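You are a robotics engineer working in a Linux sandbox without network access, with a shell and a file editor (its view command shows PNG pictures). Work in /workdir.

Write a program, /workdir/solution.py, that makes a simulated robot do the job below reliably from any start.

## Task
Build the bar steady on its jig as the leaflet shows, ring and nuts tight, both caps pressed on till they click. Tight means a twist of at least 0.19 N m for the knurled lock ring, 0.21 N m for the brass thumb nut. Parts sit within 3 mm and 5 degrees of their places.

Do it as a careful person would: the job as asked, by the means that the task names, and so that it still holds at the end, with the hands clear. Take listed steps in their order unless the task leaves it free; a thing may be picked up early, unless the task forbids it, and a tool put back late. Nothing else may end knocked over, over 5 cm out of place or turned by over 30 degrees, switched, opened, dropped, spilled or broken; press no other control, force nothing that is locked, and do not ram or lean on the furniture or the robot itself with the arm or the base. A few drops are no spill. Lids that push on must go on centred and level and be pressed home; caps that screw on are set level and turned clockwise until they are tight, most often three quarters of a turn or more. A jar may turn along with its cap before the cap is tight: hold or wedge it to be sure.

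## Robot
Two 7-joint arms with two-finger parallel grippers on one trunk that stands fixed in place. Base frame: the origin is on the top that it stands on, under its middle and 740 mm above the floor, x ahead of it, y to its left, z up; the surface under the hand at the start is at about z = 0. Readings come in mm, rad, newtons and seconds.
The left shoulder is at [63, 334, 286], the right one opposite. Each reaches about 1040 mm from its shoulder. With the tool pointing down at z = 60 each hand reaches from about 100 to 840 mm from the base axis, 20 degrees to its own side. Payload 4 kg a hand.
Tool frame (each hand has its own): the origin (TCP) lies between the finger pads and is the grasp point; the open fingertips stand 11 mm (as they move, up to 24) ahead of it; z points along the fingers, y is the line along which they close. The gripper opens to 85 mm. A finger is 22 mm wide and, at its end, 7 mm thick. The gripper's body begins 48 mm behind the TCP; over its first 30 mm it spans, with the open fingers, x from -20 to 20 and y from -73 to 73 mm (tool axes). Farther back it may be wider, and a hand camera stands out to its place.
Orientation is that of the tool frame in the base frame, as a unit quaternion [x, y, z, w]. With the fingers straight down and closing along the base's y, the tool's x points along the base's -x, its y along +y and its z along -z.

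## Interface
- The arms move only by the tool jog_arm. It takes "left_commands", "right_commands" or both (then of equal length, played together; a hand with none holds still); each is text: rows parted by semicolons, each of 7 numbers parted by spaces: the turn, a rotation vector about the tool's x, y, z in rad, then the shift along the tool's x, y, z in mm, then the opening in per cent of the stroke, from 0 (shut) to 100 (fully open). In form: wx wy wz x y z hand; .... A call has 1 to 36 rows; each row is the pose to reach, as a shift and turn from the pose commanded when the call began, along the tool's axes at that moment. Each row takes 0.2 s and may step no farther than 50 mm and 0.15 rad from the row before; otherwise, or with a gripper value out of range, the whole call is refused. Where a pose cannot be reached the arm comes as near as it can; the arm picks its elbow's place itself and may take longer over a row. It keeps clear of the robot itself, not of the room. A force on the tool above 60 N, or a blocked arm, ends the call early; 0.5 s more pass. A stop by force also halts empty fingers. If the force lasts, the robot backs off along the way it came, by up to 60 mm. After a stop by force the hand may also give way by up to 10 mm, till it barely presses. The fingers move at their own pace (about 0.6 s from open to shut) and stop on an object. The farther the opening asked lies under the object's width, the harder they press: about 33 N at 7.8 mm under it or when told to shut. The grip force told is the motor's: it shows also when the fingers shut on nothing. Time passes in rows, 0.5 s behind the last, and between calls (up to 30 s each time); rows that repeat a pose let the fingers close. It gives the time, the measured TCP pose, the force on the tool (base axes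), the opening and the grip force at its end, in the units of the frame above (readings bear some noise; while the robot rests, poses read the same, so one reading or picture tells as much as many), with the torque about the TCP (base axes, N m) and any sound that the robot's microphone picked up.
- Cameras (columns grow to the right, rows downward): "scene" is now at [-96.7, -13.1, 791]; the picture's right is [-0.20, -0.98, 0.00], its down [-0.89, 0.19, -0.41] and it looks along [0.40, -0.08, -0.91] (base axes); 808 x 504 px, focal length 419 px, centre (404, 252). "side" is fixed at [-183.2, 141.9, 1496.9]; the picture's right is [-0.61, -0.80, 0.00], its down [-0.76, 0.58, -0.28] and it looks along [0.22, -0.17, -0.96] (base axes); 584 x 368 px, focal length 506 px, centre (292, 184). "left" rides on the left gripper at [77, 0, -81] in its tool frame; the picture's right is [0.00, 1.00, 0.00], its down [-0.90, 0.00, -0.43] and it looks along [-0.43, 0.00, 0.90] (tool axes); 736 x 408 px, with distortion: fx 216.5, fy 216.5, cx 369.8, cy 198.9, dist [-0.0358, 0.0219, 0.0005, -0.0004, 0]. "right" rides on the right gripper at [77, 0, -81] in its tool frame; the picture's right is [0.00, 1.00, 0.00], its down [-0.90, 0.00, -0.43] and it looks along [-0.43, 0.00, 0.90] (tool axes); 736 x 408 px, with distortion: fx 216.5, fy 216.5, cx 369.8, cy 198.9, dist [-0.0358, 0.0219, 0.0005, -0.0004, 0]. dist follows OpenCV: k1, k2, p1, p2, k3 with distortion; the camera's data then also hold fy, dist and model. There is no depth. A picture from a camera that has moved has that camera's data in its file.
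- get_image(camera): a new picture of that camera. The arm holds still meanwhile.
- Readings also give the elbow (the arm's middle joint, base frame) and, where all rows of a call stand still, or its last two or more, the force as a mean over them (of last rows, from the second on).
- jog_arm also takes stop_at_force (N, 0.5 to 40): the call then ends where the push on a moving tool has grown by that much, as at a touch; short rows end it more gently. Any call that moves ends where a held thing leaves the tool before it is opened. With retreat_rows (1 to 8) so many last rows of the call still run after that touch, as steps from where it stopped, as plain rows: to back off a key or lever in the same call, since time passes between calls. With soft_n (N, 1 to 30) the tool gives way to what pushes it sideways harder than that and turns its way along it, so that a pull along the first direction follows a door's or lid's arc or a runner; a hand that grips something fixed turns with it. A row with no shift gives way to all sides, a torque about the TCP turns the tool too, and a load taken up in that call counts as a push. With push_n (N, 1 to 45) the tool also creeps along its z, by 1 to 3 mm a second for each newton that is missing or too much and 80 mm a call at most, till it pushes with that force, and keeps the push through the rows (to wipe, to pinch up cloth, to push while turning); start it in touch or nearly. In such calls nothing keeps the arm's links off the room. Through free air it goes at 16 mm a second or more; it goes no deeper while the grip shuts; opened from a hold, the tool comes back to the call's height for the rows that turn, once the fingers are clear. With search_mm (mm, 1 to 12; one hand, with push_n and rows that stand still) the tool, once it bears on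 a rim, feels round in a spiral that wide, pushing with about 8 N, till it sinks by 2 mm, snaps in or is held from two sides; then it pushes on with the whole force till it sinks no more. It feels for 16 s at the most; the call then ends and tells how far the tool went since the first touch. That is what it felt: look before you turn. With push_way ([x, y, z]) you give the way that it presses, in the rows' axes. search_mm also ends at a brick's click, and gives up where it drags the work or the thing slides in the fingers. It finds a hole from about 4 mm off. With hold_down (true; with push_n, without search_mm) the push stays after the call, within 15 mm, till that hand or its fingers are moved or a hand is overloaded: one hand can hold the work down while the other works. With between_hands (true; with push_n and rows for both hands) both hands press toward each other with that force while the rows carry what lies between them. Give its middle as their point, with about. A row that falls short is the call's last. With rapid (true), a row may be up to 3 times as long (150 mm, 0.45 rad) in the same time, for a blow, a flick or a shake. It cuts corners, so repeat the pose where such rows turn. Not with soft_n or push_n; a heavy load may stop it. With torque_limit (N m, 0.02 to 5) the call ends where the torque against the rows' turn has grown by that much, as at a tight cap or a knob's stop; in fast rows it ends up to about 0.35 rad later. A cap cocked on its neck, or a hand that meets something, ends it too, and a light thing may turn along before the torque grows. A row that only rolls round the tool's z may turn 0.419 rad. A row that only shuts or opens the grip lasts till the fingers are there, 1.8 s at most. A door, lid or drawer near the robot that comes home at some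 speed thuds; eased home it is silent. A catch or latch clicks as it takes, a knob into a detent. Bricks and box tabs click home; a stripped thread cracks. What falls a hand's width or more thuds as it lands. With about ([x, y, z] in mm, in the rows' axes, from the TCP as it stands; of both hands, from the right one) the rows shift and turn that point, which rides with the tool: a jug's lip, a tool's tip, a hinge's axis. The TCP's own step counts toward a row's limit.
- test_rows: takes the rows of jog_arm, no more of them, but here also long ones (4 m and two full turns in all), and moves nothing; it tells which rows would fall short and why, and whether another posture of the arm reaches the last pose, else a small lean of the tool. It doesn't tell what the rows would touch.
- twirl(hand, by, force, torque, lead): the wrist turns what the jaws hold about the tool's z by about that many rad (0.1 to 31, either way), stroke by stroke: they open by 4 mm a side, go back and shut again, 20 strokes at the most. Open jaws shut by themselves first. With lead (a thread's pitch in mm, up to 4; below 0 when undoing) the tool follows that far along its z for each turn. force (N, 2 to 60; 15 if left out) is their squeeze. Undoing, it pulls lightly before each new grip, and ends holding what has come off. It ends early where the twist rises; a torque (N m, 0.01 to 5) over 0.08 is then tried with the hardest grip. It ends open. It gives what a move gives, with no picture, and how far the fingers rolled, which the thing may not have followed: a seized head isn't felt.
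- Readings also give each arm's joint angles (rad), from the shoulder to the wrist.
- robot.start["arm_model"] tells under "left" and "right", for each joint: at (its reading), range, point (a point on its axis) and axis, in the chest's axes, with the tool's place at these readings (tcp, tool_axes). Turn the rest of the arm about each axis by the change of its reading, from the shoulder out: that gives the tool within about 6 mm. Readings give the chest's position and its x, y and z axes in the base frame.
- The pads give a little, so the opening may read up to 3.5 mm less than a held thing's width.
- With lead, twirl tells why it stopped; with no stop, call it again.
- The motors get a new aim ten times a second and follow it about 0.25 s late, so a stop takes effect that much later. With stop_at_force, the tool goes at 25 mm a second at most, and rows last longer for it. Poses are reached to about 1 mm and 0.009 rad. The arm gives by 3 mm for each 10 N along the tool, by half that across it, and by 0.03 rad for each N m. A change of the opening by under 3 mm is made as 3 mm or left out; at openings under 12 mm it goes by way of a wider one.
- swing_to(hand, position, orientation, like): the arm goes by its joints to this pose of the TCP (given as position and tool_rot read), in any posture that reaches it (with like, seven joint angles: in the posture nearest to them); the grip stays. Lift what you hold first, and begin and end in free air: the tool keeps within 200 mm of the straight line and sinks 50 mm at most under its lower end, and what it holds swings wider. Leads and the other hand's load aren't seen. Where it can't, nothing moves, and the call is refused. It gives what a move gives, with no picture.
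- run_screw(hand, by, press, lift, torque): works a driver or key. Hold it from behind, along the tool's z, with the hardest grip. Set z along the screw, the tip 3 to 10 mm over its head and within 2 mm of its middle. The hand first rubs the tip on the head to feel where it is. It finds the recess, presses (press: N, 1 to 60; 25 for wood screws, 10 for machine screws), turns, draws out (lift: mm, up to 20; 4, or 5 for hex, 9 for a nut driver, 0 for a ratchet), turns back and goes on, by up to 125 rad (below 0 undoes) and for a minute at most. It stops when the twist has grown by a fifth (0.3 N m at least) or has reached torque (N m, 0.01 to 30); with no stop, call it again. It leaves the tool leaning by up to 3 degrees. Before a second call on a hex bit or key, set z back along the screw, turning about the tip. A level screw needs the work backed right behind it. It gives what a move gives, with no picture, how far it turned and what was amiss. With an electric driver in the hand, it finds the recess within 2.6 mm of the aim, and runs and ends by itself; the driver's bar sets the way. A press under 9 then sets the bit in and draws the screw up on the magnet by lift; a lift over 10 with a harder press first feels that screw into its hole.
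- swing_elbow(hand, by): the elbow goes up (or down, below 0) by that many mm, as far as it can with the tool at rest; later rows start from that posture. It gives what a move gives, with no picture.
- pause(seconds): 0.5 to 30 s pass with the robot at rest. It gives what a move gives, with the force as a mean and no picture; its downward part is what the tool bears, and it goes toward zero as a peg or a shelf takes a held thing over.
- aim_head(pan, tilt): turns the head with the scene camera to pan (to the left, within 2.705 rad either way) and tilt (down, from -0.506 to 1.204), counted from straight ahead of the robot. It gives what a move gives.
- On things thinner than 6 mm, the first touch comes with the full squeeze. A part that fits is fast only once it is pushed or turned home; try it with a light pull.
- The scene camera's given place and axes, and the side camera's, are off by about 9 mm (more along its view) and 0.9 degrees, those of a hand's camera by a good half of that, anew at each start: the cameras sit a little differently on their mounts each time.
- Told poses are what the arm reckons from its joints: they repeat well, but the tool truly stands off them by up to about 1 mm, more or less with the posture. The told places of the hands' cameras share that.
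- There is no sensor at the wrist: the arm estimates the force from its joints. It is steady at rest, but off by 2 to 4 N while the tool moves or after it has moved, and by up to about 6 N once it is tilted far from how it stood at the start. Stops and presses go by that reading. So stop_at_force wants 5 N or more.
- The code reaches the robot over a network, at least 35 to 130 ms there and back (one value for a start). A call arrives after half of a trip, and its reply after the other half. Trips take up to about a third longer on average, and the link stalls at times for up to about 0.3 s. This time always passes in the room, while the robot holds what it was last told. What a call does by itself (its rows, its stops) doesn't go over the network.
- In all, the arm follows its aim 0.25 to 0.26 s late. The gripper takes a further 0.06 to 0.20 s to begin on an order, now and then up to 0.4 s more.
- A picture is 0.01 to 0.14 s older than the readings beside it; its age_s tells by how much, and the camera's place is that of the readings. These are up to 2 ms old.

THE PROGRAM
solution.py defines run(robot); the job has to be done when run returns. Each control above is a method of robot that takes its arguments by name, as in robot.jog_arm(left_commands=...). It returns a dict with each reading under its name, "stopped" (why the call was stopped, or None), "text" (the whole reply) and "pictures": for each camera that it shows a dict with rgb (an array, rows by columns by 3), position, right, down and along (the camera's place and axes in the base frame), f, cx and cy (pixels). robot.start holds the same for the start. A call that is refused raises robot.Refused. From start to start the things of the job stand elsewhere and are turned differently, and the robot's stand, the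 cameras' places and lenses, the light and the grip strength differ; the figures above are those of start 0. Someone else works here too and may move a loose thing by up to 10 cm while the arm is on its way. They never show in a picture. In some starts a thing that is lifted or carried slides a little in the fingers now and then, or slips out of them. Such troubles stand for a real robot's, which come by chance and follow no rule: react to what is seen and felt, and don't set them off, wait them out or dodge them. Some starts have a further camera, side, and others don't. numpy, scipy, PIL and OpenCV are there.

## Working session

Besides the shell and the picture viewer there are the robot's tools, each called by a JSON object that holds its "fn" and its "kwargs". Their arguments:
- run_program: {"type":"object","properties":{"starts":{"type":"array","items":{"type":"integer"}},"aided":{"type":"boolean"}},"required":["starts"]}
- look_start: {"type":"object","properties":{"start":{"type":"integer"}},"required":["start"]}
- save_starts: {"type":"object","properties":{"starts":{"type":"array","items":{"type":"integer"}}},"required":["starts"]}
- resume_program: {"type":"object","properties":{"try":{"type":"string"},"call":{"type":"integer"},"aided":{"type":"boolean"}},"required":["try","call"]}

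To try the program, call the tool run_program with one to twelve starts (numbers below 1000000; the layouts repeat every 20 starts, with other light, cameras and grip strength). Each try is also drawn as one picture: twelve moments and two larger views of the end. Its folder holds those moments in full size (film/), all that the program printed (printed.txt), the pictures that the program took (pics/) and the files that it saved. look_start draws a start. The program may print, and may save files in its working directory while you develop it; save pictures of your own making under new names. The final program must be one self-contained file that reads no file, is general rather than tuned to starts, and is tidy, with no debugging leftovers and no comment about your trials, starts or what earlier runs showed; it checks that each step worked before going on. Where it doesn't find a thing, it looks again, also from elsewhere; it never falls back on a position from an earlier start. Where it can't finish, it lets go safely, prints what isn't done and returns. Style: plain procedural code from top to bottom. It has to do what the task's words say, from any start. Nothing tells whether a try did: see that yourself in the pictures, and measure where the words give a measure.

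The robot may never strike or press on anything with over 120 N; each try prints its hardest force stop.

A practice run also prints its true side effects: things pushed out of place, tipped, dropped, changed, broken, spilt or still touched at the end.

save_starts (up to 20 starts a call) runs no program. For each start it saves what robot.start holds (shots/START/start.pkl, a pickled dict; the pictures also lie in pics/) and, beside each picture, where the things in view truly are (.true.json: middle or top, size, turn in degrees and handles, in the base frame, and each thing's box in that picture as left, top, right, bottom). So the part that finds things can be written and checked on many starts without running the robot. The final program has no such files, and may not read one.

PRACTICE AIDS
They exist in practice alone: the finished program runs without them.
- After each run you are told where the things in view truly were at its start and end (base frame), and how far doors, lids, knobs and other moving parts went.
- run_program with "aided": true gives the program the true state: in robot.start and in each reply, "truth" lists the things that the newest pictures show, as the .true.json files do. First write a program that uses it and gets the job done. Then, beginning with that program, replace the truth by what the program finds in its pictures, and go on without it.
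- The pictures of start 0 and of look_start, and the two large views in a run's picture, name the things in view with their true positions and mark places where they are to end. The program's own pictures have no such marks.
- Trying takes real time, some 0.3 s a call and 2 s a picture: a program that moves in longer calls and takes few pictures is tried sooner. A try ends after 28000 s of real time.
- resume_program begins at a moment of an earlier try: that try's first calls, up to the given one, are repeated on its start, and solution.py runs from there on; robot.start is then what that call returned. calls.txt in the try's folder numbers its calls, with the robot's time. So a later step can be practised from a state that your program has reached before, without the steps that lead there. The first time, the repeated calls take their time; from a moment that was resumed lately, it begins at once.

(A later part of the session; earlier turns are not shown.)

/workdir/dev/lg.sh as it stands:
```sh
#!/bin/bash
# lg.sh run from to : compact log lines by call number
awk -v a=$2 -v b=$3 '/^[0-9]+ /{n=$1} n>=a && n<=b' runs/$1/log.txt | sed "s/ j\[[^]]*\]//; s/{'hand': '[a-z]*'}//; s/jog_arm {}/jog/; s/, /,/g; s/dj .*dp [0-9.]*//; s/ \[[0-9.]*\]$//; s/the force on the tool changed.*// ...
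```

```bash
cd /workdir; cat src/p0_head.py src/p2_arm.py
```

```text
"""Builds the bar steady on its jig.

The cameras are first measured against the jig. Then, in the leaflet's order, each part is found, picked up, put on by
feel, screwed tight or pressed home where it has to be, and checked. A part that was lost is looked for and taken again.

Lengths are in mm, headings and tilts in degrees, joint angles in rad. A pose is x, y, z and a heading.
"""
from contextlib import suppress
from itertools import product
from types import SimpleNamespace

import cv2
import numpy as np
from scipy import ndimage
from scipy.optimize import least_squares
from scipy.spatial.transform import Rotation

HANDS = ("left", "right")
UP = np.array([0.0, 0.0, 1.0])
PATIENCE = 14

# How the hands come to a part: from how far back, how high they lift it, and how much wider than it they open.
BACK, LIFT, PLAY = 90.0, 55.0, 22.0
TILTS, TILT_RANGE, LINK_SHIFTS = (0, 15, 30, 45, -15, -30, -42), (-42, 52), (0, -20, 20, -38, 38)

# The arms: the gripper's stroke, the links' lengths, and how far the joints keep from their lower and upper limits.
STROKE, UPPER_ARM, FOREARM, WRIST = 85.3, 420.8, 314.4, 309.5
JOINT_MARGINS = np.array([[0.05, 0.05, 0.05, 0.3, 0.05, 0.05, 0.12], [0.05, 0.05, 0.05, 0.06, 0.05, 0.05, 0.12]])

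# The workplace in the jig's frame: the origin is under the post, x leads away from the red triangle.
PLATE_X, PLATE_Y, PLATE_TOP = (-116.5, 95.7), (-118.5, 118.5), 12.0
ARM_HEADINGS, HOUSING_TOP, LINK_REST_TOP = (0, 120, 240), 62.0, 15.0
STUD, PILLAR, NIPPLE = np.array([70.0, 0.0, 0.0]), np.array([70.0, 81.0, 0.0]), np.array([-50.0, 0.0, 0.0])
BENCH_X, BENCH_Y, BESIDE_HIGH = (-380.0, 420.0), (-620.0, 620.0), 300.0
LEAFLET_HALF, LEAFLET_HIGH, LEAFLET_DEEP, LEAFLET_LEAN = 210.0, 265.0, 193.0, np.radians(27.0)

# All that is known of the robot and the bench while the job goes on; see begin().
job = SimpleNamespace()


class Trouble(Exception):
    """Something that did not work out, and how much of the patience with a step it uses up."""

    def __init__(self, message, weight=1):
        super().__init__(message)
        self.weight = weight


# ---------------------------------------------------------------- frames

def about_z(degrees):
    """Rotation matrices about the vertical, for one angle or an array of them."""
    angle = np.radians(degrees)
    c, s, zero = np.cos(angle), np.sin(angle), np.zeros(np.shape(angle))
    return np.stack([c, -s, zero, s, c, zero, zero, zero, zero + 1], -1).reshape(np.shape(angle) + (3, 3))


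def about(vector):
    return Rotation.from_rotvec(vector).as_matrix()


def pointing_down(heading, tilt=0.0):
    """Tool axes with the camera toward `heading` and the fingertips leaning toward it by `tilt`."""
    return about_z(heading) @ about(np.multiply.outer(np.radians(tilt), [0, -1, 0])) @ np.diag([1.0, -1.0, -1.0])


def heading_of(axes):
    return np.degrees(np.arctan2(axes[..., 0, 1], -axes[..., 1, 1]))


def wrapped(degrees, period=360.0):
    return (degrees + period / 2) % period - period / 2


def from_frame(pose, points):
    """Points given in the frame of a pose (x, y, z, heading), in the frame around it."""
    return np.asarray(points, float) @ about_z(pose[3]).T + pose[:3]


def into_frame(pose, points):
    return (np.asarray(points, float) - pose[:3]) @ about_z(pose[3])


def on_pose(pose, inner):
    """The pose `inner`, given in the frame of `pose`, in the frame around it."""
    return np.array([*from_frame(pose, inner[:3]), pose[3] + inner[3]])


def grid(*ranges):
    return np.stack(np.meshgrid(*ranges, indexing="ij"), -1).reshape(-1, len(ranges)).astype(float)


def ring_points(radius, z, count=12, x=0.0, y=0.0):
    angle = np.linspace(0, 2 * np.pi, count, endpoint=False)
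    return np.column_stack([x + radius * np.cos(angle), y + radius * np.sin(angle), np.full(count, float(z))])


def with_radius(places, radius):
    return np.concatenate([places, np.full(np.shape(places)[:-1] + (1,), float(radius))], -1)


def three_times(points):
    return np.vstack([np.atleast_2d(points) @ about_z(heading).T for heading in ARM_HEADINGS])


# ---------------------------------------------------------------- what takes up room
# Bodies are sets of balls, one row each: x, y, z, radius.

def chain(start, end, radius, count):
    return with_radius(np.moveaxis(np.linspace(np.asarray(start, float), np.asarray(end, float), count), 0, -2), radius)


def balls_at(pose, balls):
    return np.column_stack([from_frame(pose, balls[:, :3]), balls[:, 3]])


MAST = np.vstack([[0, 0, 0, 54], chain((0, 0, 40), (0, 0, 90), 30, 3), chain((60, 0, 97), (-82, 0, 97), 28, 9),
                  chain((0, 0, 100), (-150, 0, 700), 28, 24), chain((-130, -60, 790), (-130, 60, 790), 95, 3)])


def fingertip(width):
    """How far the fingertips stand ahead of the tool's origin at an opening."""
    return np.sqrt(57.15 ** 2 - (width / 2 - 5.5) ** 2) - 32.75


def hand_balls(width):
    tip, half = fingertip(width), width / 2
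    finger = np.array([(5, half + 3, tip - 6, 7), (-5, half + 3, tip - 6, 7), (0, half + 5, tip - 26, 13),
                       (0, 0.6 * half + 22, tip - 52, 17), (0, 0.46 * half + 34, -62, 20), (60, 25, -160, 28)])
    body = [(0, 0, -70, 28), (0, 0, -105, 45), (83, 0, -93, 24), (52, 0, -95, 22), (-50, 0, -98, 24),
            (0, 0, -160, 48), (0, 0, -215, 46), (0, 0, -262, 46)]
    return np.vstack([finger, finger * [1, -1, 1, 1], body])


def forward(hand, joints):
    """For rows of joint angles: a point on each joint's axis, these axes, and the tool's place and axes."""
    arm = job.arms[hand]
    turn, shift, points, axes = np.eye(3), np.zeros((len(joints), 3)), [], []
    for k in range(7):
        points.append(turn @ arm.points[k] + shift)
        axes.append(turn @ arm.axes[k] + 0 * shift)
        turn = about(axes[k] * (joints[:, k:k + 1] - arm.at[k])) @ turn
        shift = points[k] - turn @ arm.points[k]
    return np.stack(points, 1), np.stack(axes, 1), turn @ arm.tcp + shift, turn @ arm.tool_axes


def inverse(hand, places, tool_axes):
    """Elbow-up joint angles for rows of tool poses, and which of them are within reach."""
    arm = job.arms[hand]
    wrist = places - WRIST * tool_axes[:, :, 2] - [*arm.points[0, :2], arm.points[1, 2]]
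    span = np.clip(np.linalg.norm(wrist, axis=1), 150, UPPER_ARM + FOREARM - 2)
    bearing = np.degrees(np.arctan2(wrist[:, 1], wrist[:, 0]))
    joints = np.zeros((len(places), 7))
    joints[:, 0] = arm.axes[0, 2] * np.radians(bearing)
    joints[:, 1] = (np.arctan2(np.hypot(wrist[:, 0], wrist[:, 1]), wrist[:, 2])
                    - np.arccos((UPPER_ARM ** 2 + span ** 2 - FOREARM ** 2) / (2 * UPPER_ARM * span)))
    joints[:, 3] = np.arccos((span ** 2 - UPPER_ARM ** 2 - FOREARM ** 2) / (2 * UPPER_ARM * FOREARM))
    joints[:, 5] = np.maximum(np.pi - joints[:, 1] - joints[:, 3], 0.6)
    joints[:, 6] = arm.axes[0, 2] * np.radians(wrapped(heading_of(tool_axes) - bearing))
    for _ in range(12):
        points, axes, place, turn = forward(hand, joints)
        turn_left = Rotation.from_matrix(tool_axes @ np.swapaxes(turn, 1, 2)).as_rotvec()
        miss = np.hstack([(places - place) / 300, turn_left])
        slopes = np.concatenate([np.cross(axes, place[:, None] - points) / 300, axes], 2)
        slopes[:, 2] = 0
        step = np.linalg.solve(slopes @ np.swapaxes(slopes, 1, 2) + 1e-3 * np.eye(7), slopes @ miss[:, :, None])[..., 0]
        joints = wrapped(joints + np.clip(step, -0.5, 0.5), 2 * np.pi)
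    within = (joints > arm.range[:, 0] + JOINT_MARGINS[0]) & (joints < arm.range[:, 1] - JOINT_MARGINS[1])
    return joints, within.all(1) & (np.abs(miss).max(1) < 0.005)


def arm_balls(hand, joints, tool_balls):
    """For rows of joint angles: the balls of the base and the upper arm, of the forearm, and of the hand."""
    points, _, place, axes = forward(hand, joints)
    shoulder, elbow, wrist = points[:, 1], points[:, 3], points[:, 5]
    column = job.arms[hand].points[0] * [1, 1, 0] + 0 * shoulder
    upper = [chain(column, column + 240 * UP, 50, 7), chain(shoulder, elbow, 58, 9)]
    on_tool = tool_balls[:, :3] @ np.swapaxes(axes, 1, 2) + place[:, None]
    return (np.concatenate(upper, 1), chain(elbow, wrist, 56, 7),
            np.concatenate([on_tool, np.tile(tool_balls[:, 3:], (len(joints), 1, 1))], 2))


def arm_now(hand):
    return np.concatenate(arm_balls(hand, joints_now(hand)[None], hand_balls(width_now(hand))), 1)[0]


def room_gap(balls):
    """How far balls are from the jig's plate, the leaflet, the wall and what stands beside the bench."""
    x, y, z = np.moveaxis(into_frame(job.jig, balls[..., :3]), -1, 0)
    over = [np.maximum(PLATE_X[0] - x, x - PLATE_X[1]), np.abs(y) - PLATE_Y[1], z - PLATE_TOP]
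    plate = np.linalg.norm(np.maximum(over, 0), axis=0)
    beside = np.maximum(BENCH_Y[1] - np.abs(y), z - BESIDE_HIGH)
    wall = BENCH_X[1] - x
    x, y, z = np.moveaxis(into_frame(job.leaflet, np.stack([x, y, z], -1)), -1, 0)
    over = [z * np.sin(LEAFLET_LEAN) - x * np.cos(LEAFLET_LEAN), x - LEAFLET_DEEP, np.abs(y) - LEAFLET_HALF,
            z - LEAFLET_HIGH]
    leaflet = np.linalg.norm(np.maximum(over, 0), axis=0) - 8
    return np.min([plate, beside, wall - 10, leaflet], 0) - balls[..., 3]


def gap_between(balls, others):
    """For each row of balls, the least gap to a set of other balls, or to the same row of them."""
    squares = (balls[..., :3] ** 2).sum(-1)[..., None] + (others[..., :3] ** 2).sum(-1)[..., None, :]
    squares -= 2 * balls[..., :3] @ np.swapaxes(others[..., :3], -1, -2)
    return (np.sqrt(np.maximum(squares, 0)) - balls[..., 3:] - others[..., None, :, 3]).min((-1, -2))


def clearance(hand, joints, tool_balls, things):
    """For rows of joint angles, how far the arm and the balls on its tool stay from all else; the other is parked."""
    upper, fore, tool = arm_balls(hand, joints, tool_balls)
    moving = np.concatenate([upper[:, 11:], fore, tool], 1)
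    robot = np.vstack([MAST, job.idle[other(hand)]])
    bulky = tool[:, tool_balls[:, 2] < -40]
    return np.min([gap_between(moving, robot) - 6, gap_between(tool, upper[:, :12]), gap_between(tool, things),
                   room_gap(moving).min(1), (bulky[..., 2] - bulky[..., 3]).min(1)], 0)


# ---------------------------------------------------------------- moving

def other(hand):
    return HANDS[hand == "left"]


def joints_now(hand):
    return np.array(job.now[hand + "_joint angles"], float)


def place_now(hand):
    return np.array(job.now[hand + "_position"], float)


def axes_now(hand):
    return Rotation.from_quat(job.now[hand + "_tool_rot"]).as_matrix()


def width_now(hand):
    return float(np.clip(job.now[hand + "_width"], 0, STROKE))


def noted(reply):
    """Keeps a reply's readings and sounds."""
    job.now = reply
    job.sounds += str(reply.get("heard", ""))
    return reply


def rows_to(hand, place, axes, step, rest):
    """Rows that lead straight from the tool's present pose to another."""
    shift = axes_now(hand).T @ (place - place_now(hand))
    turn = Rotation.from_matrix(axes_now(hand).T @ axes).as_rotvec()
    count = int(np.clip(np.ceil(max(np.linalg.norm(shift) / step, np.linalg.norm(turn) / 0.14)), 1, 36 - rest))
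    shares = np.minimum(np.arange(1, count + rest + 1) / count, 1)
    return [[*(share * turn), *(share * shift)] for share in shares]


def as_commands(hand, rows):
    opening = 100 * job.opening[hand] / STROKE
    return {hand + "_commands": ";".join(" ".join(f"{value:.4f}" for value in (*row, opening)) for row in rows)}


def jog(hand, rows, **extras):
    return noted(job.robot.jog_arm(**as_commands(hand, rows), **extras))


def move(hand, place, axes, step=35, rest=0, **extras):
    return jog(hand, rows_to(hand, place, axes, step, rest), **extras)


def can_move(hand, place, axes):
    reply = job.robot.test_rows(**as_commands(hand, rows_to(hand, place, axes, 35, 0)))
    return "fall short" not in reply["text"]


def set_opening(hand, opening):
    job.opening[hand] = min(opening, STROKE)
    return jog(hand, [[0] * 6])


def round_base(hand, bearings, radius, height):
    return job.arms[hand].points[0] * [1, 1, 0] + radius * about_z(bearings)[:, :, 0] + height * UP


def by_ways(hand, ends):
    """Postures to pass through: first low ones near the direct way, then some above and behind both ends, and last
    any that are near the ends or round the arm's base."""
    between = np.linspace(*ends, 300)
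    _, _, places, axes = forward(hand, between)
    aside = job.chance.normal(0, [70, 70, 0], (300, 3)) + job.chance.uniform(0, 110, (300, 1)) * UP
    low, low_ok = inverse(hand, places + aside, axes)
    low[:, 6] = between[:, 6]
    order = np.argsort(np.linalg.norm(aside * [0.4, 0.4, 1], axis=1))
    places, axes = places[[0, -1]], axes[[0, -1]]
    offsets = [lift * UP - back * axes[:, :, 2] for lift, back in ((60, 0), (130, 0), (60, 80), (220, 0))]
    above, ok = inverse(hand, np.vstack([places + offset for offset in offsets]), np.tile(axes, (len(offsets), 1, 1)))
    bearings, radii, heights = job.chance.uniform([-170, 170, 200], [170, 480, 480], (300, 3)).T
    around = inverse(hand, round_base(hand, bearings, radii[:, None], heights[:, None]), pointing_down(bearings))[0]
    around[:, 6] = job.chance.normal(ends[:, 6].mean(), np.linspace(0.3, 3, 300))
    near = np.tile(ends, (150, 1)) + job.chance.normal(0, [0.4, 0.25, 0, 0.35, 0.4, 0.4, 0.5], (300, 7))
    limits = job.arms[hand].range.T + JOINT_MARGINS * [[1], [-1]]
    low = low[order[low_ok[order]]][::2 if job.held else 20]
    return np.vstack([low, above[ok], np.clip(np.stack([around, near], 1).reshape(-1, 7), *limits)])


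def route(start, goal, postures, is_clear):
    """Postures that lead from start to goal: a tree grows from each toward the same postures until they meet."""
    trees = [[start]], [[goal]]
    for posture in [goal, *postures]:
        arrived = []
        for tree in trees:
            path = min(tree, key=lambda path: np.linalg.norm((path[-1] - posture) * [2, 2, 1, 2, 1, 1, 0.5]))
            for share in (1, 0.5, 0.2):
                step = path[-1] + share * (posture - path[-1])
                if is_clear(path[-1], step):
                    tree.append(path + [step])
                    arrived += tree[-1:] * (share == 1)
                    break
        if len(arrived) == 2:
            way, short = arrived[0] + arrived[1][-2::-1], []
            while len(way) > 1:
                way = way[next(k for k in range(len(way) - 1, 0, -1) if k == 1 or is_clear(way[0], way[k])):]
                short.append(way[0])
            return short
    raise Trouble("there is no free way for the arm")


def loaded_balls(hand):
    """The balls of a hand and of what it holds, in the tool's frame."""
    load = [job.held.balls] if job.held and job.held.hand == hand else []
    return np.vstack([hand_balls(width_now(hand)), *load])


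def with_room(hand, nearest, farthest, axes):
    """The first place on a line at which a hand and its load have room all round, or else the roomiest."""
    places = np.linspace(nearest, farthest, 6)
    joints, _ = inverse(hand, places, np.tile(axes, (6, 1, 1)))
    return places[np.minimum(clearance(hand, joints, loaded_balls(hand), things_balls()), 20).argmax()]


def swing(hand, place, axes):
    """Takes the tool to a pose through free air, by way of other postures where something is in between."""
    tool_balls, things = loaded_balls(hand), things_balls()
    goal, refused = inverse(hand, place[None], axes[None])[0][0], []

    def is_clear(start, end):
        joints = np.linspace(start, end, int(np.abs(end - start).max() / 0.04) + 2)
        places = forward(hand, joints)[2]
        away = np.linalg.norm(places[:, None] - [place_now(hand), place], axis=2).min(1)
        needed = np.clip(margin + 0.1 * away, margin, max(margin, 2))
        return (not any(np.abs(np.array([start, end]) - leg).max() < 0.1 for leg in refused)
                and np.linalg.norm(places - np.linspace(places[0], places[-1], len(places)), axis=1).max() < 170
                and places[:, 2].min() > max(min(places[0, 2], places[-1, 2]) - 25, lowest)
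                and (clearance(hand, joints, tool_balls, things) > needed).all())

    while len(refused) < 4:
        ends = np.array([joints_now(hand), goal])
        margin = min(25, clearance(hand, ends, tool_balls, things).min() - 3)
        lowest = min(150, place_now(hand)[2], place[2]) - 15
        postures = by_ways(hand, ends)
        way = route(*ends, postures[clearance(hand, postures, tool_balls, things) > margin + 5], is_clear)
        _, _, places, turns = forward(hand, np.array(way))
        places[-1], turns[-1] = place, axes
        try:
            for joints, to_place, to_axes in zip(way, places, turns):
                reply = noted(job.robot.swing_to(hand=hand, position=to_place.tolist(), like=joints.tolist(),
                                                 orientation=Rotation.from_matrix(to_axes).as_quat().tolist()))
                if reply["stopped"]:
                    raise Trouble(f"the {hand} arm was stopped on its way: {reply['stopped']}")
            return
        except job.robot.Refused:
            refused.append([joints_now(hand), joints])
    raise Trouble(f"the {hand} arm does not take the way")
```

```bash
cd /workdir; cat dev/sm.sh; dev/sm.sh 038_start47 | cut -c1-170 | head -90
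```

```text
#!/bin/bash
# sm.sh RUN [from-pattern]: compact story
awk '/^[0-9]+ /{n=$1} /get_image/{match($0,/ p[0-9][0-9][0-9]/); p=substr($0,RSTART+1,4)} /^>> (do_step|pick_up|set_down|look_for|put_on|reach_for)|^!! do_step|^## (DROP|examine|top|tamp)/{print n,p,$0}' runs/$1/log.txt | sed 's/  */ /g; s/\[ /[/g' | awk -v pat="${2:-.}" '$0~pat{on=1} on' | cut -c1-170
30 p015 >> do_step sleeve 
30 p015 >> look_for sleeve 
36 p018 >> pick_up sleeve right h429 t-30 c4.0 s
46 p019 >> set_down 
52 p019 >> pick_up sleeve left h314 t0 c0.0 s
69 p021 ## DROP sleeve r=1.66 h=15.13
70 p021 !! do_step: dropped
71 p021 >> do_step sleeve 
80 p025 ## examine sleeve near=[284.21 -104.06 47. ] pose=[306.57 -105.18 23. 175.81] lean=0.0 merit=0.66
80 p025 >> pick_up sleeve left h191 t0 c0.0 s
88 p025 >> set_down 
101 p028 ## examine sleeve near=[410.98 91.57 35.21] pose=[414.93 94.15 0. -88.18] lean=0.0 merit=0.63
101 p028 >> pick_up sleeve right h47 t0 c0.0 s
115 p030 >> put_on sleeve right h30 t0 c0.0 s
124 p032 >> do_step housing 
124 p032 >> pick_up housing right h348 t0 c0.2 s
138 p034 ## DROP housing r=2.58 h=16.09
139 p034 !! do_step: dropped
140 p034 >> do_step housing 
149 p038 ## examine housing near=[310.25 -106.32 37. ] pose=[310.88 -107.45 15.1 1.24] lean=0.0 merit=0.83
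149 p038 >> reach_for housing left h300 t0 c1.6 s
165 p042 ## examine housing near=[312.03 -104.97 37.21] pose=[312.48 -107.54 12. 0.36] lean=0.0 merit=0.82
165 p042 >> do_step bearing 
165 p042 >> pick_up bearing left h164 t0 c0.0 s
179 p044 ## DROP bearing r=2.27 h=13.98
180 p044 !! do_step: dropped
181 p044 >> do_step bearing 
195 p049 ## examine bearing near=[342.96 -101.01 20. ] pose=[330.63 -93.25 30.16 -117.66] lean=62.12 merit=0.36
205 p052 ## examine bearing near=[367.06 -350.1 8. ] pose=[393.27 -343.95 20.54 74.66] lean=89.32 merit=0.18
211 p055 ## examine bearing near=[330.02 -401.27 8. ] pose=[344.46 -377.94 20.38 -108.93] lean=82.82 merit=0.19
223 p059 ## examine bearing near=[358.6 -400.83 8. ] pose=[370.48 -404.58 18.67 -104.25] lean=65.34 merit=0.22
234 p063 ## examine bearing near=[391.07 -298.55 8. ] pose=[399.92 -351.4 20.31 -105.27] lean=53.12 merit=0.21
238 p064 >> reach_for bearing left h180 t0 c2.8 s
247 p064 ## tamp bearing miss=7.18
252 p064 ## tamp bearing miss=27.98
258 p064 ## tamp bearing miss=29.58
263 p064 ## tamp bearing miss=29.08
264 p064 >> reach_for bearing left h180 t0 c2.8 s
268 p064 !! do_step: the bearing slipped out of the fingers
270 p064 >> do_step bearing 
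282 p069 ## examine bearing near=[338.82 -102.02 20. ] pose=[332.04 -90.75 31.5 -114.94] lean=71.67 merit=0.37
292 p072 ## examine bearing near=[358.13 -347.52 8. ] pose=[372.6 -326.34 20.52 -104.44] lean=87.08 merit=0.19
298 p075 ## examine bearing near=[332.28 -400.53 8. ] pose=[373.81 -385.38 20.51 -107.67] lean=86.61 merit=0.2
310 p079 ## examine bearing near=[360.69 -400.34 8. ] pose=[369.99 -404.42 18.59 -104.95] lean=64.8 merit=0.23
321 p083 ## examine bearing near=[382.9 -295.36 8. ] pose=[381.72 -345.96 20.79 -104.85] lean=53.31 merit=0.21
332 p087 ## examine bearing near=[402.59 -352.79 8. ] pose=[391.08 -350.43 14.88 -109.12] lean=46.41 merit=0.19
332 p087 >> reach_for bearing left h180 t0 c2.8 s
344 p087 ## tamp bearing miss=6.88
349 p087 ## tamp bearing miss=27.18
357 p087 ## tamp bearing miss=20.28
362 p087 ## tamp bearing miss=29.28
363 p087 >> reach_for bearing left h180 t0 c2.8 s
367 p087 !! do_step: the bearing slipped out of the fingers
369 p087 >> do_step bearing 
381 p092 ## examine bearing near=[341.64 -99.9 20. ] pose=[329.59 -94.6 30.09 -116.72] lean=61.71 merit=0.37
391 p095 ## examine bearing near=[362.73 -349.47 8. ] pose=[374.32 -339.09 24.79 72.93] lean=89.69 merit=0.18
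397 p098 ## examine bearing near=[328.71 -398.22 8. ] pose=[369. -383.75 20.46 -106.96] lean=84.77 merit=0.22
408 p102 ## examine bearing near=[358.38 -399.65 8. ] pose=[366.87 -415.85 19.07 -106.16] lean=68.13 merit=0.27
419 p106 ## examine bearing near=[396.27 -298.92 8. ] pose=[394.23 -333.56 19.08 -101.86] lean=68.21 merit=0.2
423 p107 >> reach_for bearing left h180 t0 c2.8 s
432 p107 ## tamp bearing miss=6.98
437 p107 ## tamp bearing miss=27.28
442 p107 ## tamp bearing miss=30.28
447 p107 ## tamp bearing miss=28.58
448 p107 >> reach_for bearing left h180 t0 c2.8 s
452 p107 !! do_step: the bearing slipped out of the fingers
454 p107 >> do_step bearing 
466 p112 ## examine bearing near=[340.41 -100.01 20. ] pose=[328.2 -96.66 37.82 -109.92] lean=64.87 merit=0.37
475 p115 ## examine bearing near=[356.81 -348.03 8. ] pose=[372.84 -326.38 20.54 -105.62] lean=89.82 merit=0.19
481 p118 ## examine bearing near=[345.05 -405.99 8. ] pose=[371. -402.95 19.15 -107.28] lean=68.8 merit=0.2
489 p121 >> reach_for bearing left h180 t0 c2.8 s
499 p121 ## tamp bearing miss=7.08
504 p121 ## tamp bearing miss=26.48
509 p121 ## tamp bearing miss=30.88
514 p121 ## tamp bearing miss=28.98
515 p121 >> reach_for bearing left h180 t0 c2.8 s
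519 p121 !! do_step: the bearing slipped out of the fingers
521 p121 >> do_step bearing 
533 p126 ## examine bearing near=[343.08 -99.26 20. ] pose=[322.6 -98.67 33.91 -95.32] lean=55.05 merit=0.42
543 p129 ## examine bearing near=[366.75 -348.91 8. ] pose=[382.95 -328.76 20.54 -106.78] lean=89.52 merit=0.19
549 p132 ## examine bearing near=[341.13 -402.57 8. ] pose=[370.74 -403.38 19.09 -107.08] lean=68.34 merit=0.2
562 p137 ## examine bearing near=[396.07 -299.02 8. ] pose=[393.68 -363.09 17.53 -107.41] lean=58.57 merit=0.25
566 p138 >> reach_for bearing left h180 t0 c2.8 s
575 p138 ## tamp bearing miss=6.88
581 p138 ## tamp bearing miss=25.18
586 p138 ## tamp bearing miss=29.48
592 p138 ## tamp bearing miss=28.08
593 p138 >> reach_for bearing left h180 t0 c2.8 s
597 p138 !! do_step: the bearing slipped out of the fingers
599 p138 >> do_step bearing 
```

```bash
cd /workdir; cat dev/show.py dev/t_zoom.py | head -60; python3 dev/show.py 038_start47 46 47 48 64; dev/lg.sh 038_start47 238 270 200
```

```text
# show.py run pNNN pNNN ... : montage of the pictures (full) ; option -c crop around image centre-ish
exec(open('dev/lib.py').read())
run=sys.argv[1]; ims=[]
k=float(os.environ.get('K',1)); box=os.environ.get('BOX')
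for n in sys.argv[2:]:
    d=loadp('runs/%s/p%03d.pkl'%(run,int(n))); im=d['pic']['rgb']
    if box: x0,y0,x1,y1=map(int,box.split(',')); im=im[y0:y1,x0:x1]
    im=cv2.resize(im,None,fx=k,fy=k,interpolation=cv2.INTER_CUBIC); cv2.putText(im,'%s %s %s'%(n,d['cam'],d['tag']),(2,12),0,0.45,(255,255,0)); ims.append(im)
mont(ims,'tmp/a.png',cols=int(os.environ.get('C',2)))
# t_zoom.py RUN name n n n : crops round the true place of a thing
exec(open('dev/lib.py').read())
ims=[]
for a in sys.argv[2:]:
    if ':' in a: run,a=a.split(':')
    d=loadp('runs/%s/p%03d.pkl'%(run,int(a))); v=restore(d)
    ts=[t for t in d['truth'] if sys.argv[1] in t['name']]
    if not ts: continue
    t=min(ts,key=lambda t:np.linalg.norm(np.array(t['centre'])-v.place))
    c=project(v,np.array(t['centre'],float)); R=int(os.environ.get('R',36))
    im=crop(d['pic']['rgb'],c,R,int(240/(2*R))+1); cv2.putText(im,'%s %s t%s y%s'%(run[-2:],a,t['tilt'],t['yaw']),(2,12),0,0.45,(255,255,255)); ims.append(im)
mont(ims,'tmp/a.png',cols=int(os.environ.get('C',6)))
238 get_image {'camera': 'scene'} p064 look_from_above bearing  
>> reach_for bearing   left h180 t0 c2.8 s
239 swing_to  l t581.2 [382.5,467.1,358.5] F[-1.4,-0.7,-1.0] M[0.05,0.09,0.06] w85.1 g0 
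240 swing_to  l t585.5 [311.9,-105.3,173.6] F[1.3,0.6,0.0] M[0.06,0.32,0.12] w85.1 g0 
241 jog l t586.8 [312.0,-105.2,173.7] F[1.4,0.5,0.2] M[0.06,0.32,0.13] w59.2 g0
242 jog_arm {'stop_at_force': 7} l t591.2 [311.8,-105.0,83.7] F[-0.3,-0.1,0.3] M[-0.14,-0.03,0.15] w59.2 g0
243 jog l t592.2 [311.8,-104.9,83.7] F[-0.3,-0.1,0.4] M[-0.14,-0.03,0.15] w70.0 g0
244 jog l t593.2 [311.3,-104.7,135.3] F[-0.1,-1.2,-1.5] M[0.18,-0.06,-0.07] w70.0 g0
245 jog l t594.2 [312.2,-104.4,135.4] F[-0.5,-0.8,-1.9] M[-0.01,-0.09,-0.04] w36.0 g0
246 jog_arm {'stop_at_force': 7} l t597.0 [311.8,-106.6,91.9] F[1.0,-3.0,1.7] M[0.13,0.05,0.06] w36.4 g1 {'stopped': "stopped in row 11 (left hand): 
247 jog_arm {'stop_at_force': 7} l t598.2 [311.4,-106.3,92.2] F[0.8,-3.8,0.7] M[0.21,0.13,0.01] w36.4 g1 {'stopped': "stopped in row 3 (left hand): 
## tamp bearing miss=7.18
248 jog l t599.2 [311.8,-103.6,135.0] F[0.5,-0.7,-1.3] M[0.02,0.05,-0.1] w36.0 g0
249 swing_to  l t604.7 [311.9,-105.0,135.1] F[0.9,0.0,-2.4] M[-0.07,0.17,-0.02] w36.0 g0 
250 jog l t605.5 [311.9,-104.9,135.1] F[0.8,-0.2,-2.5] M[-0.05,0.16,-0.02] w36.0 g0
251 jog_arm {'stop_at_force': 7} l t607.3 [312.0,-105.4,113.1] F[-0.3,-2.1,1.1] M[0.32,-0.05,0.18] w36.4 g1 {'stopped': "stopped in row 6 (left hand): 
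252 jog_arm {'stop_at_force': 7} l t608.5 [312.1,-105.5,113.0] F[0.6,-1.0,0.7] M[0.13,0.14,0.09] w36.4 g1 {'stopped': "stopped in row 3 (left hand): 
## tamp bearing miss=27.98
253 jog l t609.3 [311.2,-104.6,134.4] F[1.5,-1.4,-1.8] M[0.14,0.1,-0.02] w36.0 g0
254 swing_to  l t612.4 [311.7,-104.9,134.4] F[0.4,-1.7,-0.9] M[0.23,0.07,0.08] w36.0 g0 
255 jog l t613.2 [311.7,-105.0,134.5] F[0.5,-1.6,-0.9] M[0.23,0.08,0.08] w36.0 g0
256 jog_arm {'stop_at_force': 7} l t615.1 [312.4,-105.1,116.9] F[1.7,-1.6,0.9] M[0.11,-0.01,0.03] w36.4 g1 {'stopped': "stopped in row 6 (left hand): 
257 jog_arm {'stop_at_force': 7} l t616.3 [312.9,-106.3,115.0] F[1.9,-1.5,-0.1] M[-0.11,0.13,-0.06] w36.4 g1 {'stopped': "stopped in row 3 (left hand): 
258 jog_arm {'stop_at_force': 7} l t617.5 [313.4,-105.9,114.6] F[2.9,-2.3,2.5] M[0.2,0.08,0.03] w36.4 g1 {'stopped': "stopped in row 3 (left hand): 
## tamp bearing miss=29.58
259 jog l t618.5 [310.2,-104.0,133.2] F[0.8,-0.9,-1.3] M[0.22,0.08,-0.1] w36.0 g0
260 swing_to  l t623.9 [311.3,-104.7,134.4] F[1.6,-0.4,0.6] M[-0.04,0.3,0.05] w36.0 g0 
261 jog l t624.7 [311.3,-104.7,134.5] F[1.6,-0.3,0.7] M[-0.05,0.29,0.05] w36.0 g0
262 jog_arm {'stop_at_force': 7} l t626.7 [310.8,-105.6,114.7] F[-0.2,-3.0,0.7] M[0.31,0.1,-0.07] w36.4 g0 {'stopped': "stopped in row 7 (left hand): 
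263 jog_arm {'stop_at_force': 7} l t627.8 [311.5,-106.3,114.1] F[-0.7,-2.6,-0.8] M[0.05,-0.02,-0.03] w36.4 g1 {'stopped': "stopped in row 3 (left hand): 
## tamp bearing miss=29.08
264 jog l t628.8 [312.2,-103.5,173.7] F[1.1,-2.0,-2.2] M[0.29,0.04,-0.13] w36.0 g0
>> reach_for bearing   left h180 t0 c2.8 s
265 swing_to  l t636.4 [311.9,-105.0,173.5] F[1.9,0.4,-1.4] M[-0.18,0.25,-0.04] w36.0 g0 
266 jog l t637.6 [311.9,-105.1,173.4] F[1.8,0.3,-1.4] M[-0.16,0.24,-0.04] w59.2 g0
267 jog_arm {'stop_at_force': 7} l t641.9 [312.1,-104.7,84.0] F[1.8,-0.8,0.9] M[0.15,0.3,0.23] w59.2 g0
268 jog l t647.5 [313.7,-104.6,91.3] F[1.5,2.0,12.3] M[0.27,0.3,-0.06] w39.6 g33
!! reach_for: the bearing slipped out of the fingers
!! do_step: the bearing slipped out of the fingers
269 jog l t649.3 [313.7,-104.7,91.6] F[0.3,-1.1,-0.9] M[0.15,0.05,0.03] w85.1 g0
270 jog l t650.5 [310.8,-105.1,167.2] F[0.6,-1.2,-1.1] M[0.13,0.1,-0.13] w85.1 g0
>> do_step bearing 
>> has_got_on bearing  left h180 t0 c2.8 s
>> look_round bearing  
```

View /workdir/tmp/a.png

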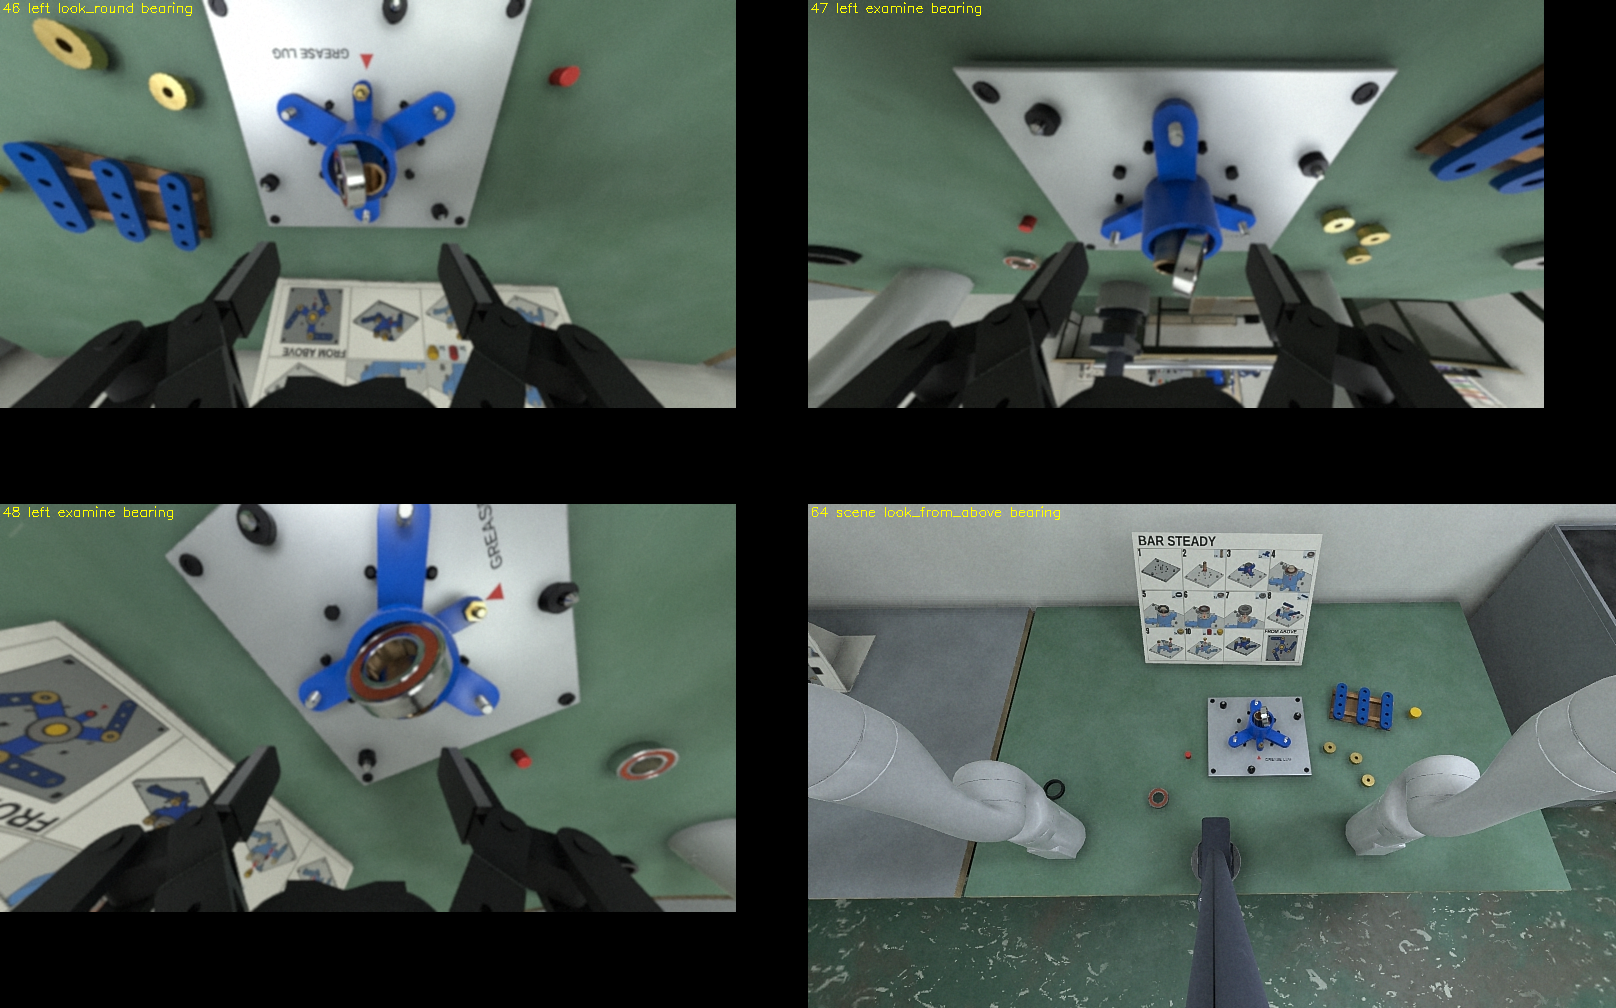

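```bash
cd /workdir; dev/sm.sh 038_start41 | cut -c1-170 | head -40; echo; dev/sm.sh 038_start45 "DROP red" | head -40
```

```text
30 p015 >> do_step sleeve 
30 p015 >> look_for sleeve 
36 p018 >> pick_up sleeve right h371 t0 c0.0 s
51 p020 ## DROP sleeve r=2.82 h=12.46
52 p020 !! do_step: dropped
53 p020 >> do_step sleeve 
62 p024 ## examine sleeve near=[258.1 -104.37 47. ] pose=[261.51 -104.72 12. 105.2 ] lean=0.0 merit=0.66
62 p024 >> reach_for sleeve right h45 t0 c0.0 s
68 p025 >> do_step housing 
68 p025 >> pick_up housing left h365 t0 c0.1 s
88 p027 ## DROP housing r=2.59 h=6.6
89 p027 !! do_step: dropped
90 p027 >> do_step housing 
99 p031 ## examine housing near=[260.04 -104.8 37. ] pose=[260.8 -101.61 17.09 31.43] lean=0.0 merit=0.82
99 p031 >> pick_up housing right h106 t0 c0.7 s
112 p031 >> set_down 
112 p031 !! do_step: there is no free spot for the housing
112 p031 >> set_down 
112 p031 >> set_down 
112 p031 >> set_down 
112 p031 >> set_down 
112 p031 >> set_down 
112 p031 >> set_down 
112 p031 >> set_down 
112 p031 >> set_down 
112 p031 >> set_down 
112 p031 >> set_down 
112 p031 >> set_down 
112 p031 >> set_down 
112 p031 >> set_down 

500 p099 ## DROP red cap r=2.88 h=5.94
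501 p099 !! do_step: dropped
502 p099 >> do_step red cap 
512 p103 ## examine red cap near=[278.17 -203.62 20. ] pose=[250.88 -233.59 19.59 176.16] lean=92.61 merit=0.71
512 p103 >> pick_up red cap left h356 t45 c9.4 s
516 p103 !! do_step: the left arm does not take the way
516 p103 >> do_step red cap 
516 p103 >> pick_up red cap left h356 t45 c16.7 s
519 p103 !! do_step: the left arm does not take the way
519 p103 >> do_step red cap 
519 p103 >> pick_up red cap left h356 t45 c24.6 s
522 p103 !! do_step: the left arm does not take the way
522 p103 >> do_step red cap 
522 p103 >> pick_up red cap left h356 t45 c32.6 s
525 p103 !! do_step: the left arm does not take the way
525 p103 >> do_step red cap 
525 p103 >> pick_up red cap left h356 t45 c40.6 s
528 p103 !! do_step: the left arm does not take the way
528 p103 >> do_step red cap 
528 p103 >> pick_up red cap left h356 t45 c48.6 s
531 p103 !! do_step: the left arm does not take the way
531 p103 >> do_step red cap 
531 p103 >> pick_up red cap left h356 t45 c56.6 s
535 p103 !! do_step: the left arm does not take the way
535 p103 >> do_step red cap 
535 p103 >> pick_up red cap left h356 t45 c64.6 s
538 p103 !! do_step: the left arm does not take the way
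538 p103 >> do_step red cap 
538 p103 >> pick_up red cap left h356 t45 c72.6 s
541 p103 !! do_step: the left arm does not take the way
541 p103 >> do_step red cap 
541 p103 >> pick_up red cap left h356 t45 c80.6 s
544 p103 !! do_step: the left arm does not take the way
544 p103 >> do_step red cap 
544 p103 >> pick_up red cap left h356 t45 c88.6 s
547 p103 !! do_step: the left arm does not take the way
547 p103 >> do_step red cap 
547 p103 >> pick_up red cap left h356 t45 c96.6 s
550 p103 !! do_step: the left arm does not take the way
550 p103 >> do_step red cap 
```

```bash
cd /workdir; dev/sm.sh 038_start49 "DROP bearing" | cut -c1-170 | head -50; sed -n '/^def fit_anyhow/,/^def [a-z_]*(.*$/p' src/p3_parts.py | head -70; grep -n '^def ' src/p3_parts.py
```

```text
95 p028 ## DROP bearing r=2.86 h=19.17
96 p028 !! do_step: dropped
97 p028 >> do_step bearing 
106 p032 ## examine bearing near=[377.35 -416.88 8. ] pose=[353.31 -466.98 21.42 -160.62] lean=50.62 merit=0.24
115 p036 ## examine bearing near=[321.67 -221.25 20. ] pose=[311.98 -218.47 48.57 118.99] lean=34.06 merit=0.36
125 p040 ## examine bearing near=[354.71 -466.25 8. ] pose=[366.52 -463.66 18.77 -93. ] lean=65.98 merit=0.21
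131 p043 ## examine bearing near=[346.01 -522.54 8. ] pose=[336.07 -513.93 24.66 85.13] lean=79.36 merit=0.26
142 p047 ## examine bearing near=[351.72 -415.3 8. ] pose=[347.48 -432.42 17.75 -150.98] lean=59.74 merit=0.16
148 p050 ## examine bearing near=[380.68 -465.59 8. ] pose=[379.51 -458.31 18.23 -116.28] lean=62.57 merit=0.19
153 p051 >> reach_for bearing right h30 t0 c2.9 s
162 p051 ## tamp bearing miss=28.78
168 p051 ## tamp bearing miss=7.38
174 p051 ## tamp bearing miss=7.68
179 p051 ## tamp bearing miss=31.28
181 p051 >> reach_for bearing right h30 t0 c2.9 s
185 p051 !! do_step: the bearing slipped out of the fingers
187 p051 >> do_step bearing 
199 p056 ## examine bearing near=[321.09 -221.12 20. ] pose=[317.02 -216.2 52.23 153.01] lean=51.93 merit=0.37
210 p060 ## examine bearing near=[356.93 -467.24 8. ] pose=[365.73 -447.47 19.86 -98.3 ] lean=75.14 merit=0.2
216 p063 ## examine bearing near=[346.64 -522.08 8. ] pose=[344.37 -514.02 20.35 82.11] lean=82.08 merit=0.26
227 p067 ## examine bearing near=[386.5 -468.39 8. ] pose=[380.81 -457.51 18.4 -115.98] lean=63.59 merit=0.19
231 p068 >> reach_for bearing right h30 t0 c2.9 s
242 p068 ## tamp bearing miss=7.78
247 p068 ## tamp bearing miss=30.68
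253 p068 ## tamp bearing miss=12.08
258 p068 ## tamp bearing miss=30.88
259 p068 >> reach_for bearing right h30 t0 c2.9 s
263 p068 !! do_step: the bearing slipped out of the fingers
265 p068 >> do_step bearing 
280 p072 ## examine bearing near=[182.11 -206.1 12.44] pose=[215.95 -159.78 74.57 94. ] lean=41.18 merit=0.2
293 p076 ## examine bearing near=[298.62 -215.73 20. ] pose=[298.41 -211.48 41.14 128.66] lean=74.32 merit=0.33
304 p080 ## examine bearing near=[358.92 -467.28 8. ] pose=[384.53 -446.7 20.54 -105.13] lean=89.16 merit=0.18
310 p083 ## examine bearing near=[319.64 -518.02 8. ] pose=[354.77 -515.54 20.39 83.67] lean=82.94 merit=0.27
316 p086 ## examine bearing near=[357.27 -524.36 8. ] pose=[374.75 -518.39 20.37 83.54] lean=82.52 merit=0.28
327 p090 ## examine bearing near=[384.68 -466.39 8. ] pose=[380.11 -457.47 18.45 -116.64] lean=63.88 merit=0.21
331 p091 >> reach_for bearing right h30 t0 c2.9 s
340 p091 ## tamp bearing miss=47.08
345 p091 ## tamp bearing miss=0.08
347 p092 >> do_step spacer 
347 p092 >> pick_up spacer right h343 t0 c0.0 s
361 p094 ## DROP spacer r=3.42 h=9.03
362 p094 !! do_step: dropped
363 p094 >> do_step spacer 
373 p098 ## examine spacer near=[280.66 -185.59 20. ] pose=[310.01 -201.81 55.74 -46.84] lean=35.59 merit=0.68
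373 p098 >> pick_up spacer right h133 t0 c1.8 s
381 p098 >> set_down 
387 p098 >> pick_up spacer right h105 t0 c0.0 s
397 p100 >> put_on spacer right h90 t0 c2.8 s
409 p101 ## tamp spacer miss=0.08
411 p102 >> do_step bearing 
def fit_anyhow(views, kind, near, toward=None):
    """A part in the attitude that suits some views best, and how well. Its top may be known to lean `toward` a side."""
    part, middle, reach = KINDS[kind], carve(views, kind, near), 15 if kind == "link" else 7
    patches = [patch_of(view, kind, middle, part.size + 1.7 * reach) for view in views]
    finish = SHINY_ANYHOW if part.finish is SHINY else part.finish

    def score(middles, axes):
        origins = middles - part.high / 2 * axes[:, :, 2]
        above = origins[:, 2] + (axes[:, 2] @ part.body.reshape(-1, 3).T).min(1) - level_at(middles)
        drawings = [silhouettes(patch, kind, origins, axes) for patch in patches]
        merit = (cover(patches, drawings, finish) + on_edges(patches, drawings)) / 2
        merit -= 0.01 * np.maximum(-above, 0) + 0.002 * np.clip(above, 0, 8)
        merit -= 0.01 * np.maximum(above - np.interp(apart(middles, job.jig), [35, 60], [75, 38]), 0)
        return merit if toward is None else merit + 0.05 * np.minimum(axes[:, :, 2] @ toward, 0)

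    def refined(middle, axes, shift, turn, rounds=12):
        values, merit = climb(lambda tries: score(middle + tries[:, :3], about(tries[:, 3:]) @ axes),
                              [shift] * 3 + [turn] * 3, rounds)
        return merit, middle + values[:3], about(values[3:]) @ axes

    if part.period:
        headings, rolls = grid(np.arange(0, part.period, 15), [0, 60, -60] if kind == "link" else [0]).T
        starts = about_z(headings) @ about(np.multiply.outer(np.radians(rolls), [1, 0, 0]))
    else:
        headings, leans = np.vstack([grid([0], [0, 180]), grid(np.arange(0, 360, 30), [45, 90, 135])]).T
        starts = about_z(headings) @ about(np.multiply.outer(np.radians(leans), [0, 1, 0]))
    rough = sorted((refined(middle, axes, reach, 0.25, 4) for axes in starts), key=lambda fit: -fit[0])
    _, middle, axes = max((refined(*fit[1:], 0.6 * reach, 0.3) for fit in rough[:6]), key=lambda fit: fit[0])
    twins = [about_z(turn) for turn in ARM_HEADINGS] if kind == "housing" else [np.eye(3), np.diag([1, -1, -1])]
    merit, middle, axes = max((refined(middle, axes @ twin, 4, 0.2) for twin in twins), key=lambda fit: fit[0])
    return as_thing(kind, middle, axes), merit


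def as_thing(kind, middle, axes):
4:def drum(radius, high):
12:def slab(radius, foot, top, start=0.0, end=0.0, heading=0.0):
19:def halo(radius, high):
25:def rims(foot, high, *radii):
30:def kind_of_part(width, high, hold, colour, finish, body, stencil, outline, share,
112:def thing_at(kind, pose, lean=0.0, doubt=0.0):
118:def axes_of(thing):
122:def points_of(thing, points):
126:def balls_of(thing):
131:def waist_of(thing):
136:def foot_of(thing):
140:def apart(place, second):
145:def clouds_of(thing):
156:def all_clouds(things):
160:def things_balls(*but):
166:def overlap(thing, second):
170:def forget(thing):
179:def evidence_in(view, kind):
187:def patch_of(view, kind, middle, radius):
200:def silhouettes(patch, kind, origins, axes):
221:def cover(patches, drawings, finish):
229:def on_edges(patches, drawings):
236:def climb(score, spread, rounds=8):
249:def fit_part(view, kind, pose, reach=7):
264:def on_level(view, kind, pose, level):
270:def find_parts(view, spots):
298:def level_at(places):
304:def like_the_ring(views, middles):
311:def carve(views, kind, near):
327:def fit_anyhow(views, kind, near, toward=None):
360:def as_thing(kind, middle, axes):
383:def holds_on(hand, thing, things, headings=None, tilts=(0,), shifts=(0,), play=PLAY):
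424:def righting(hold, thing):
```

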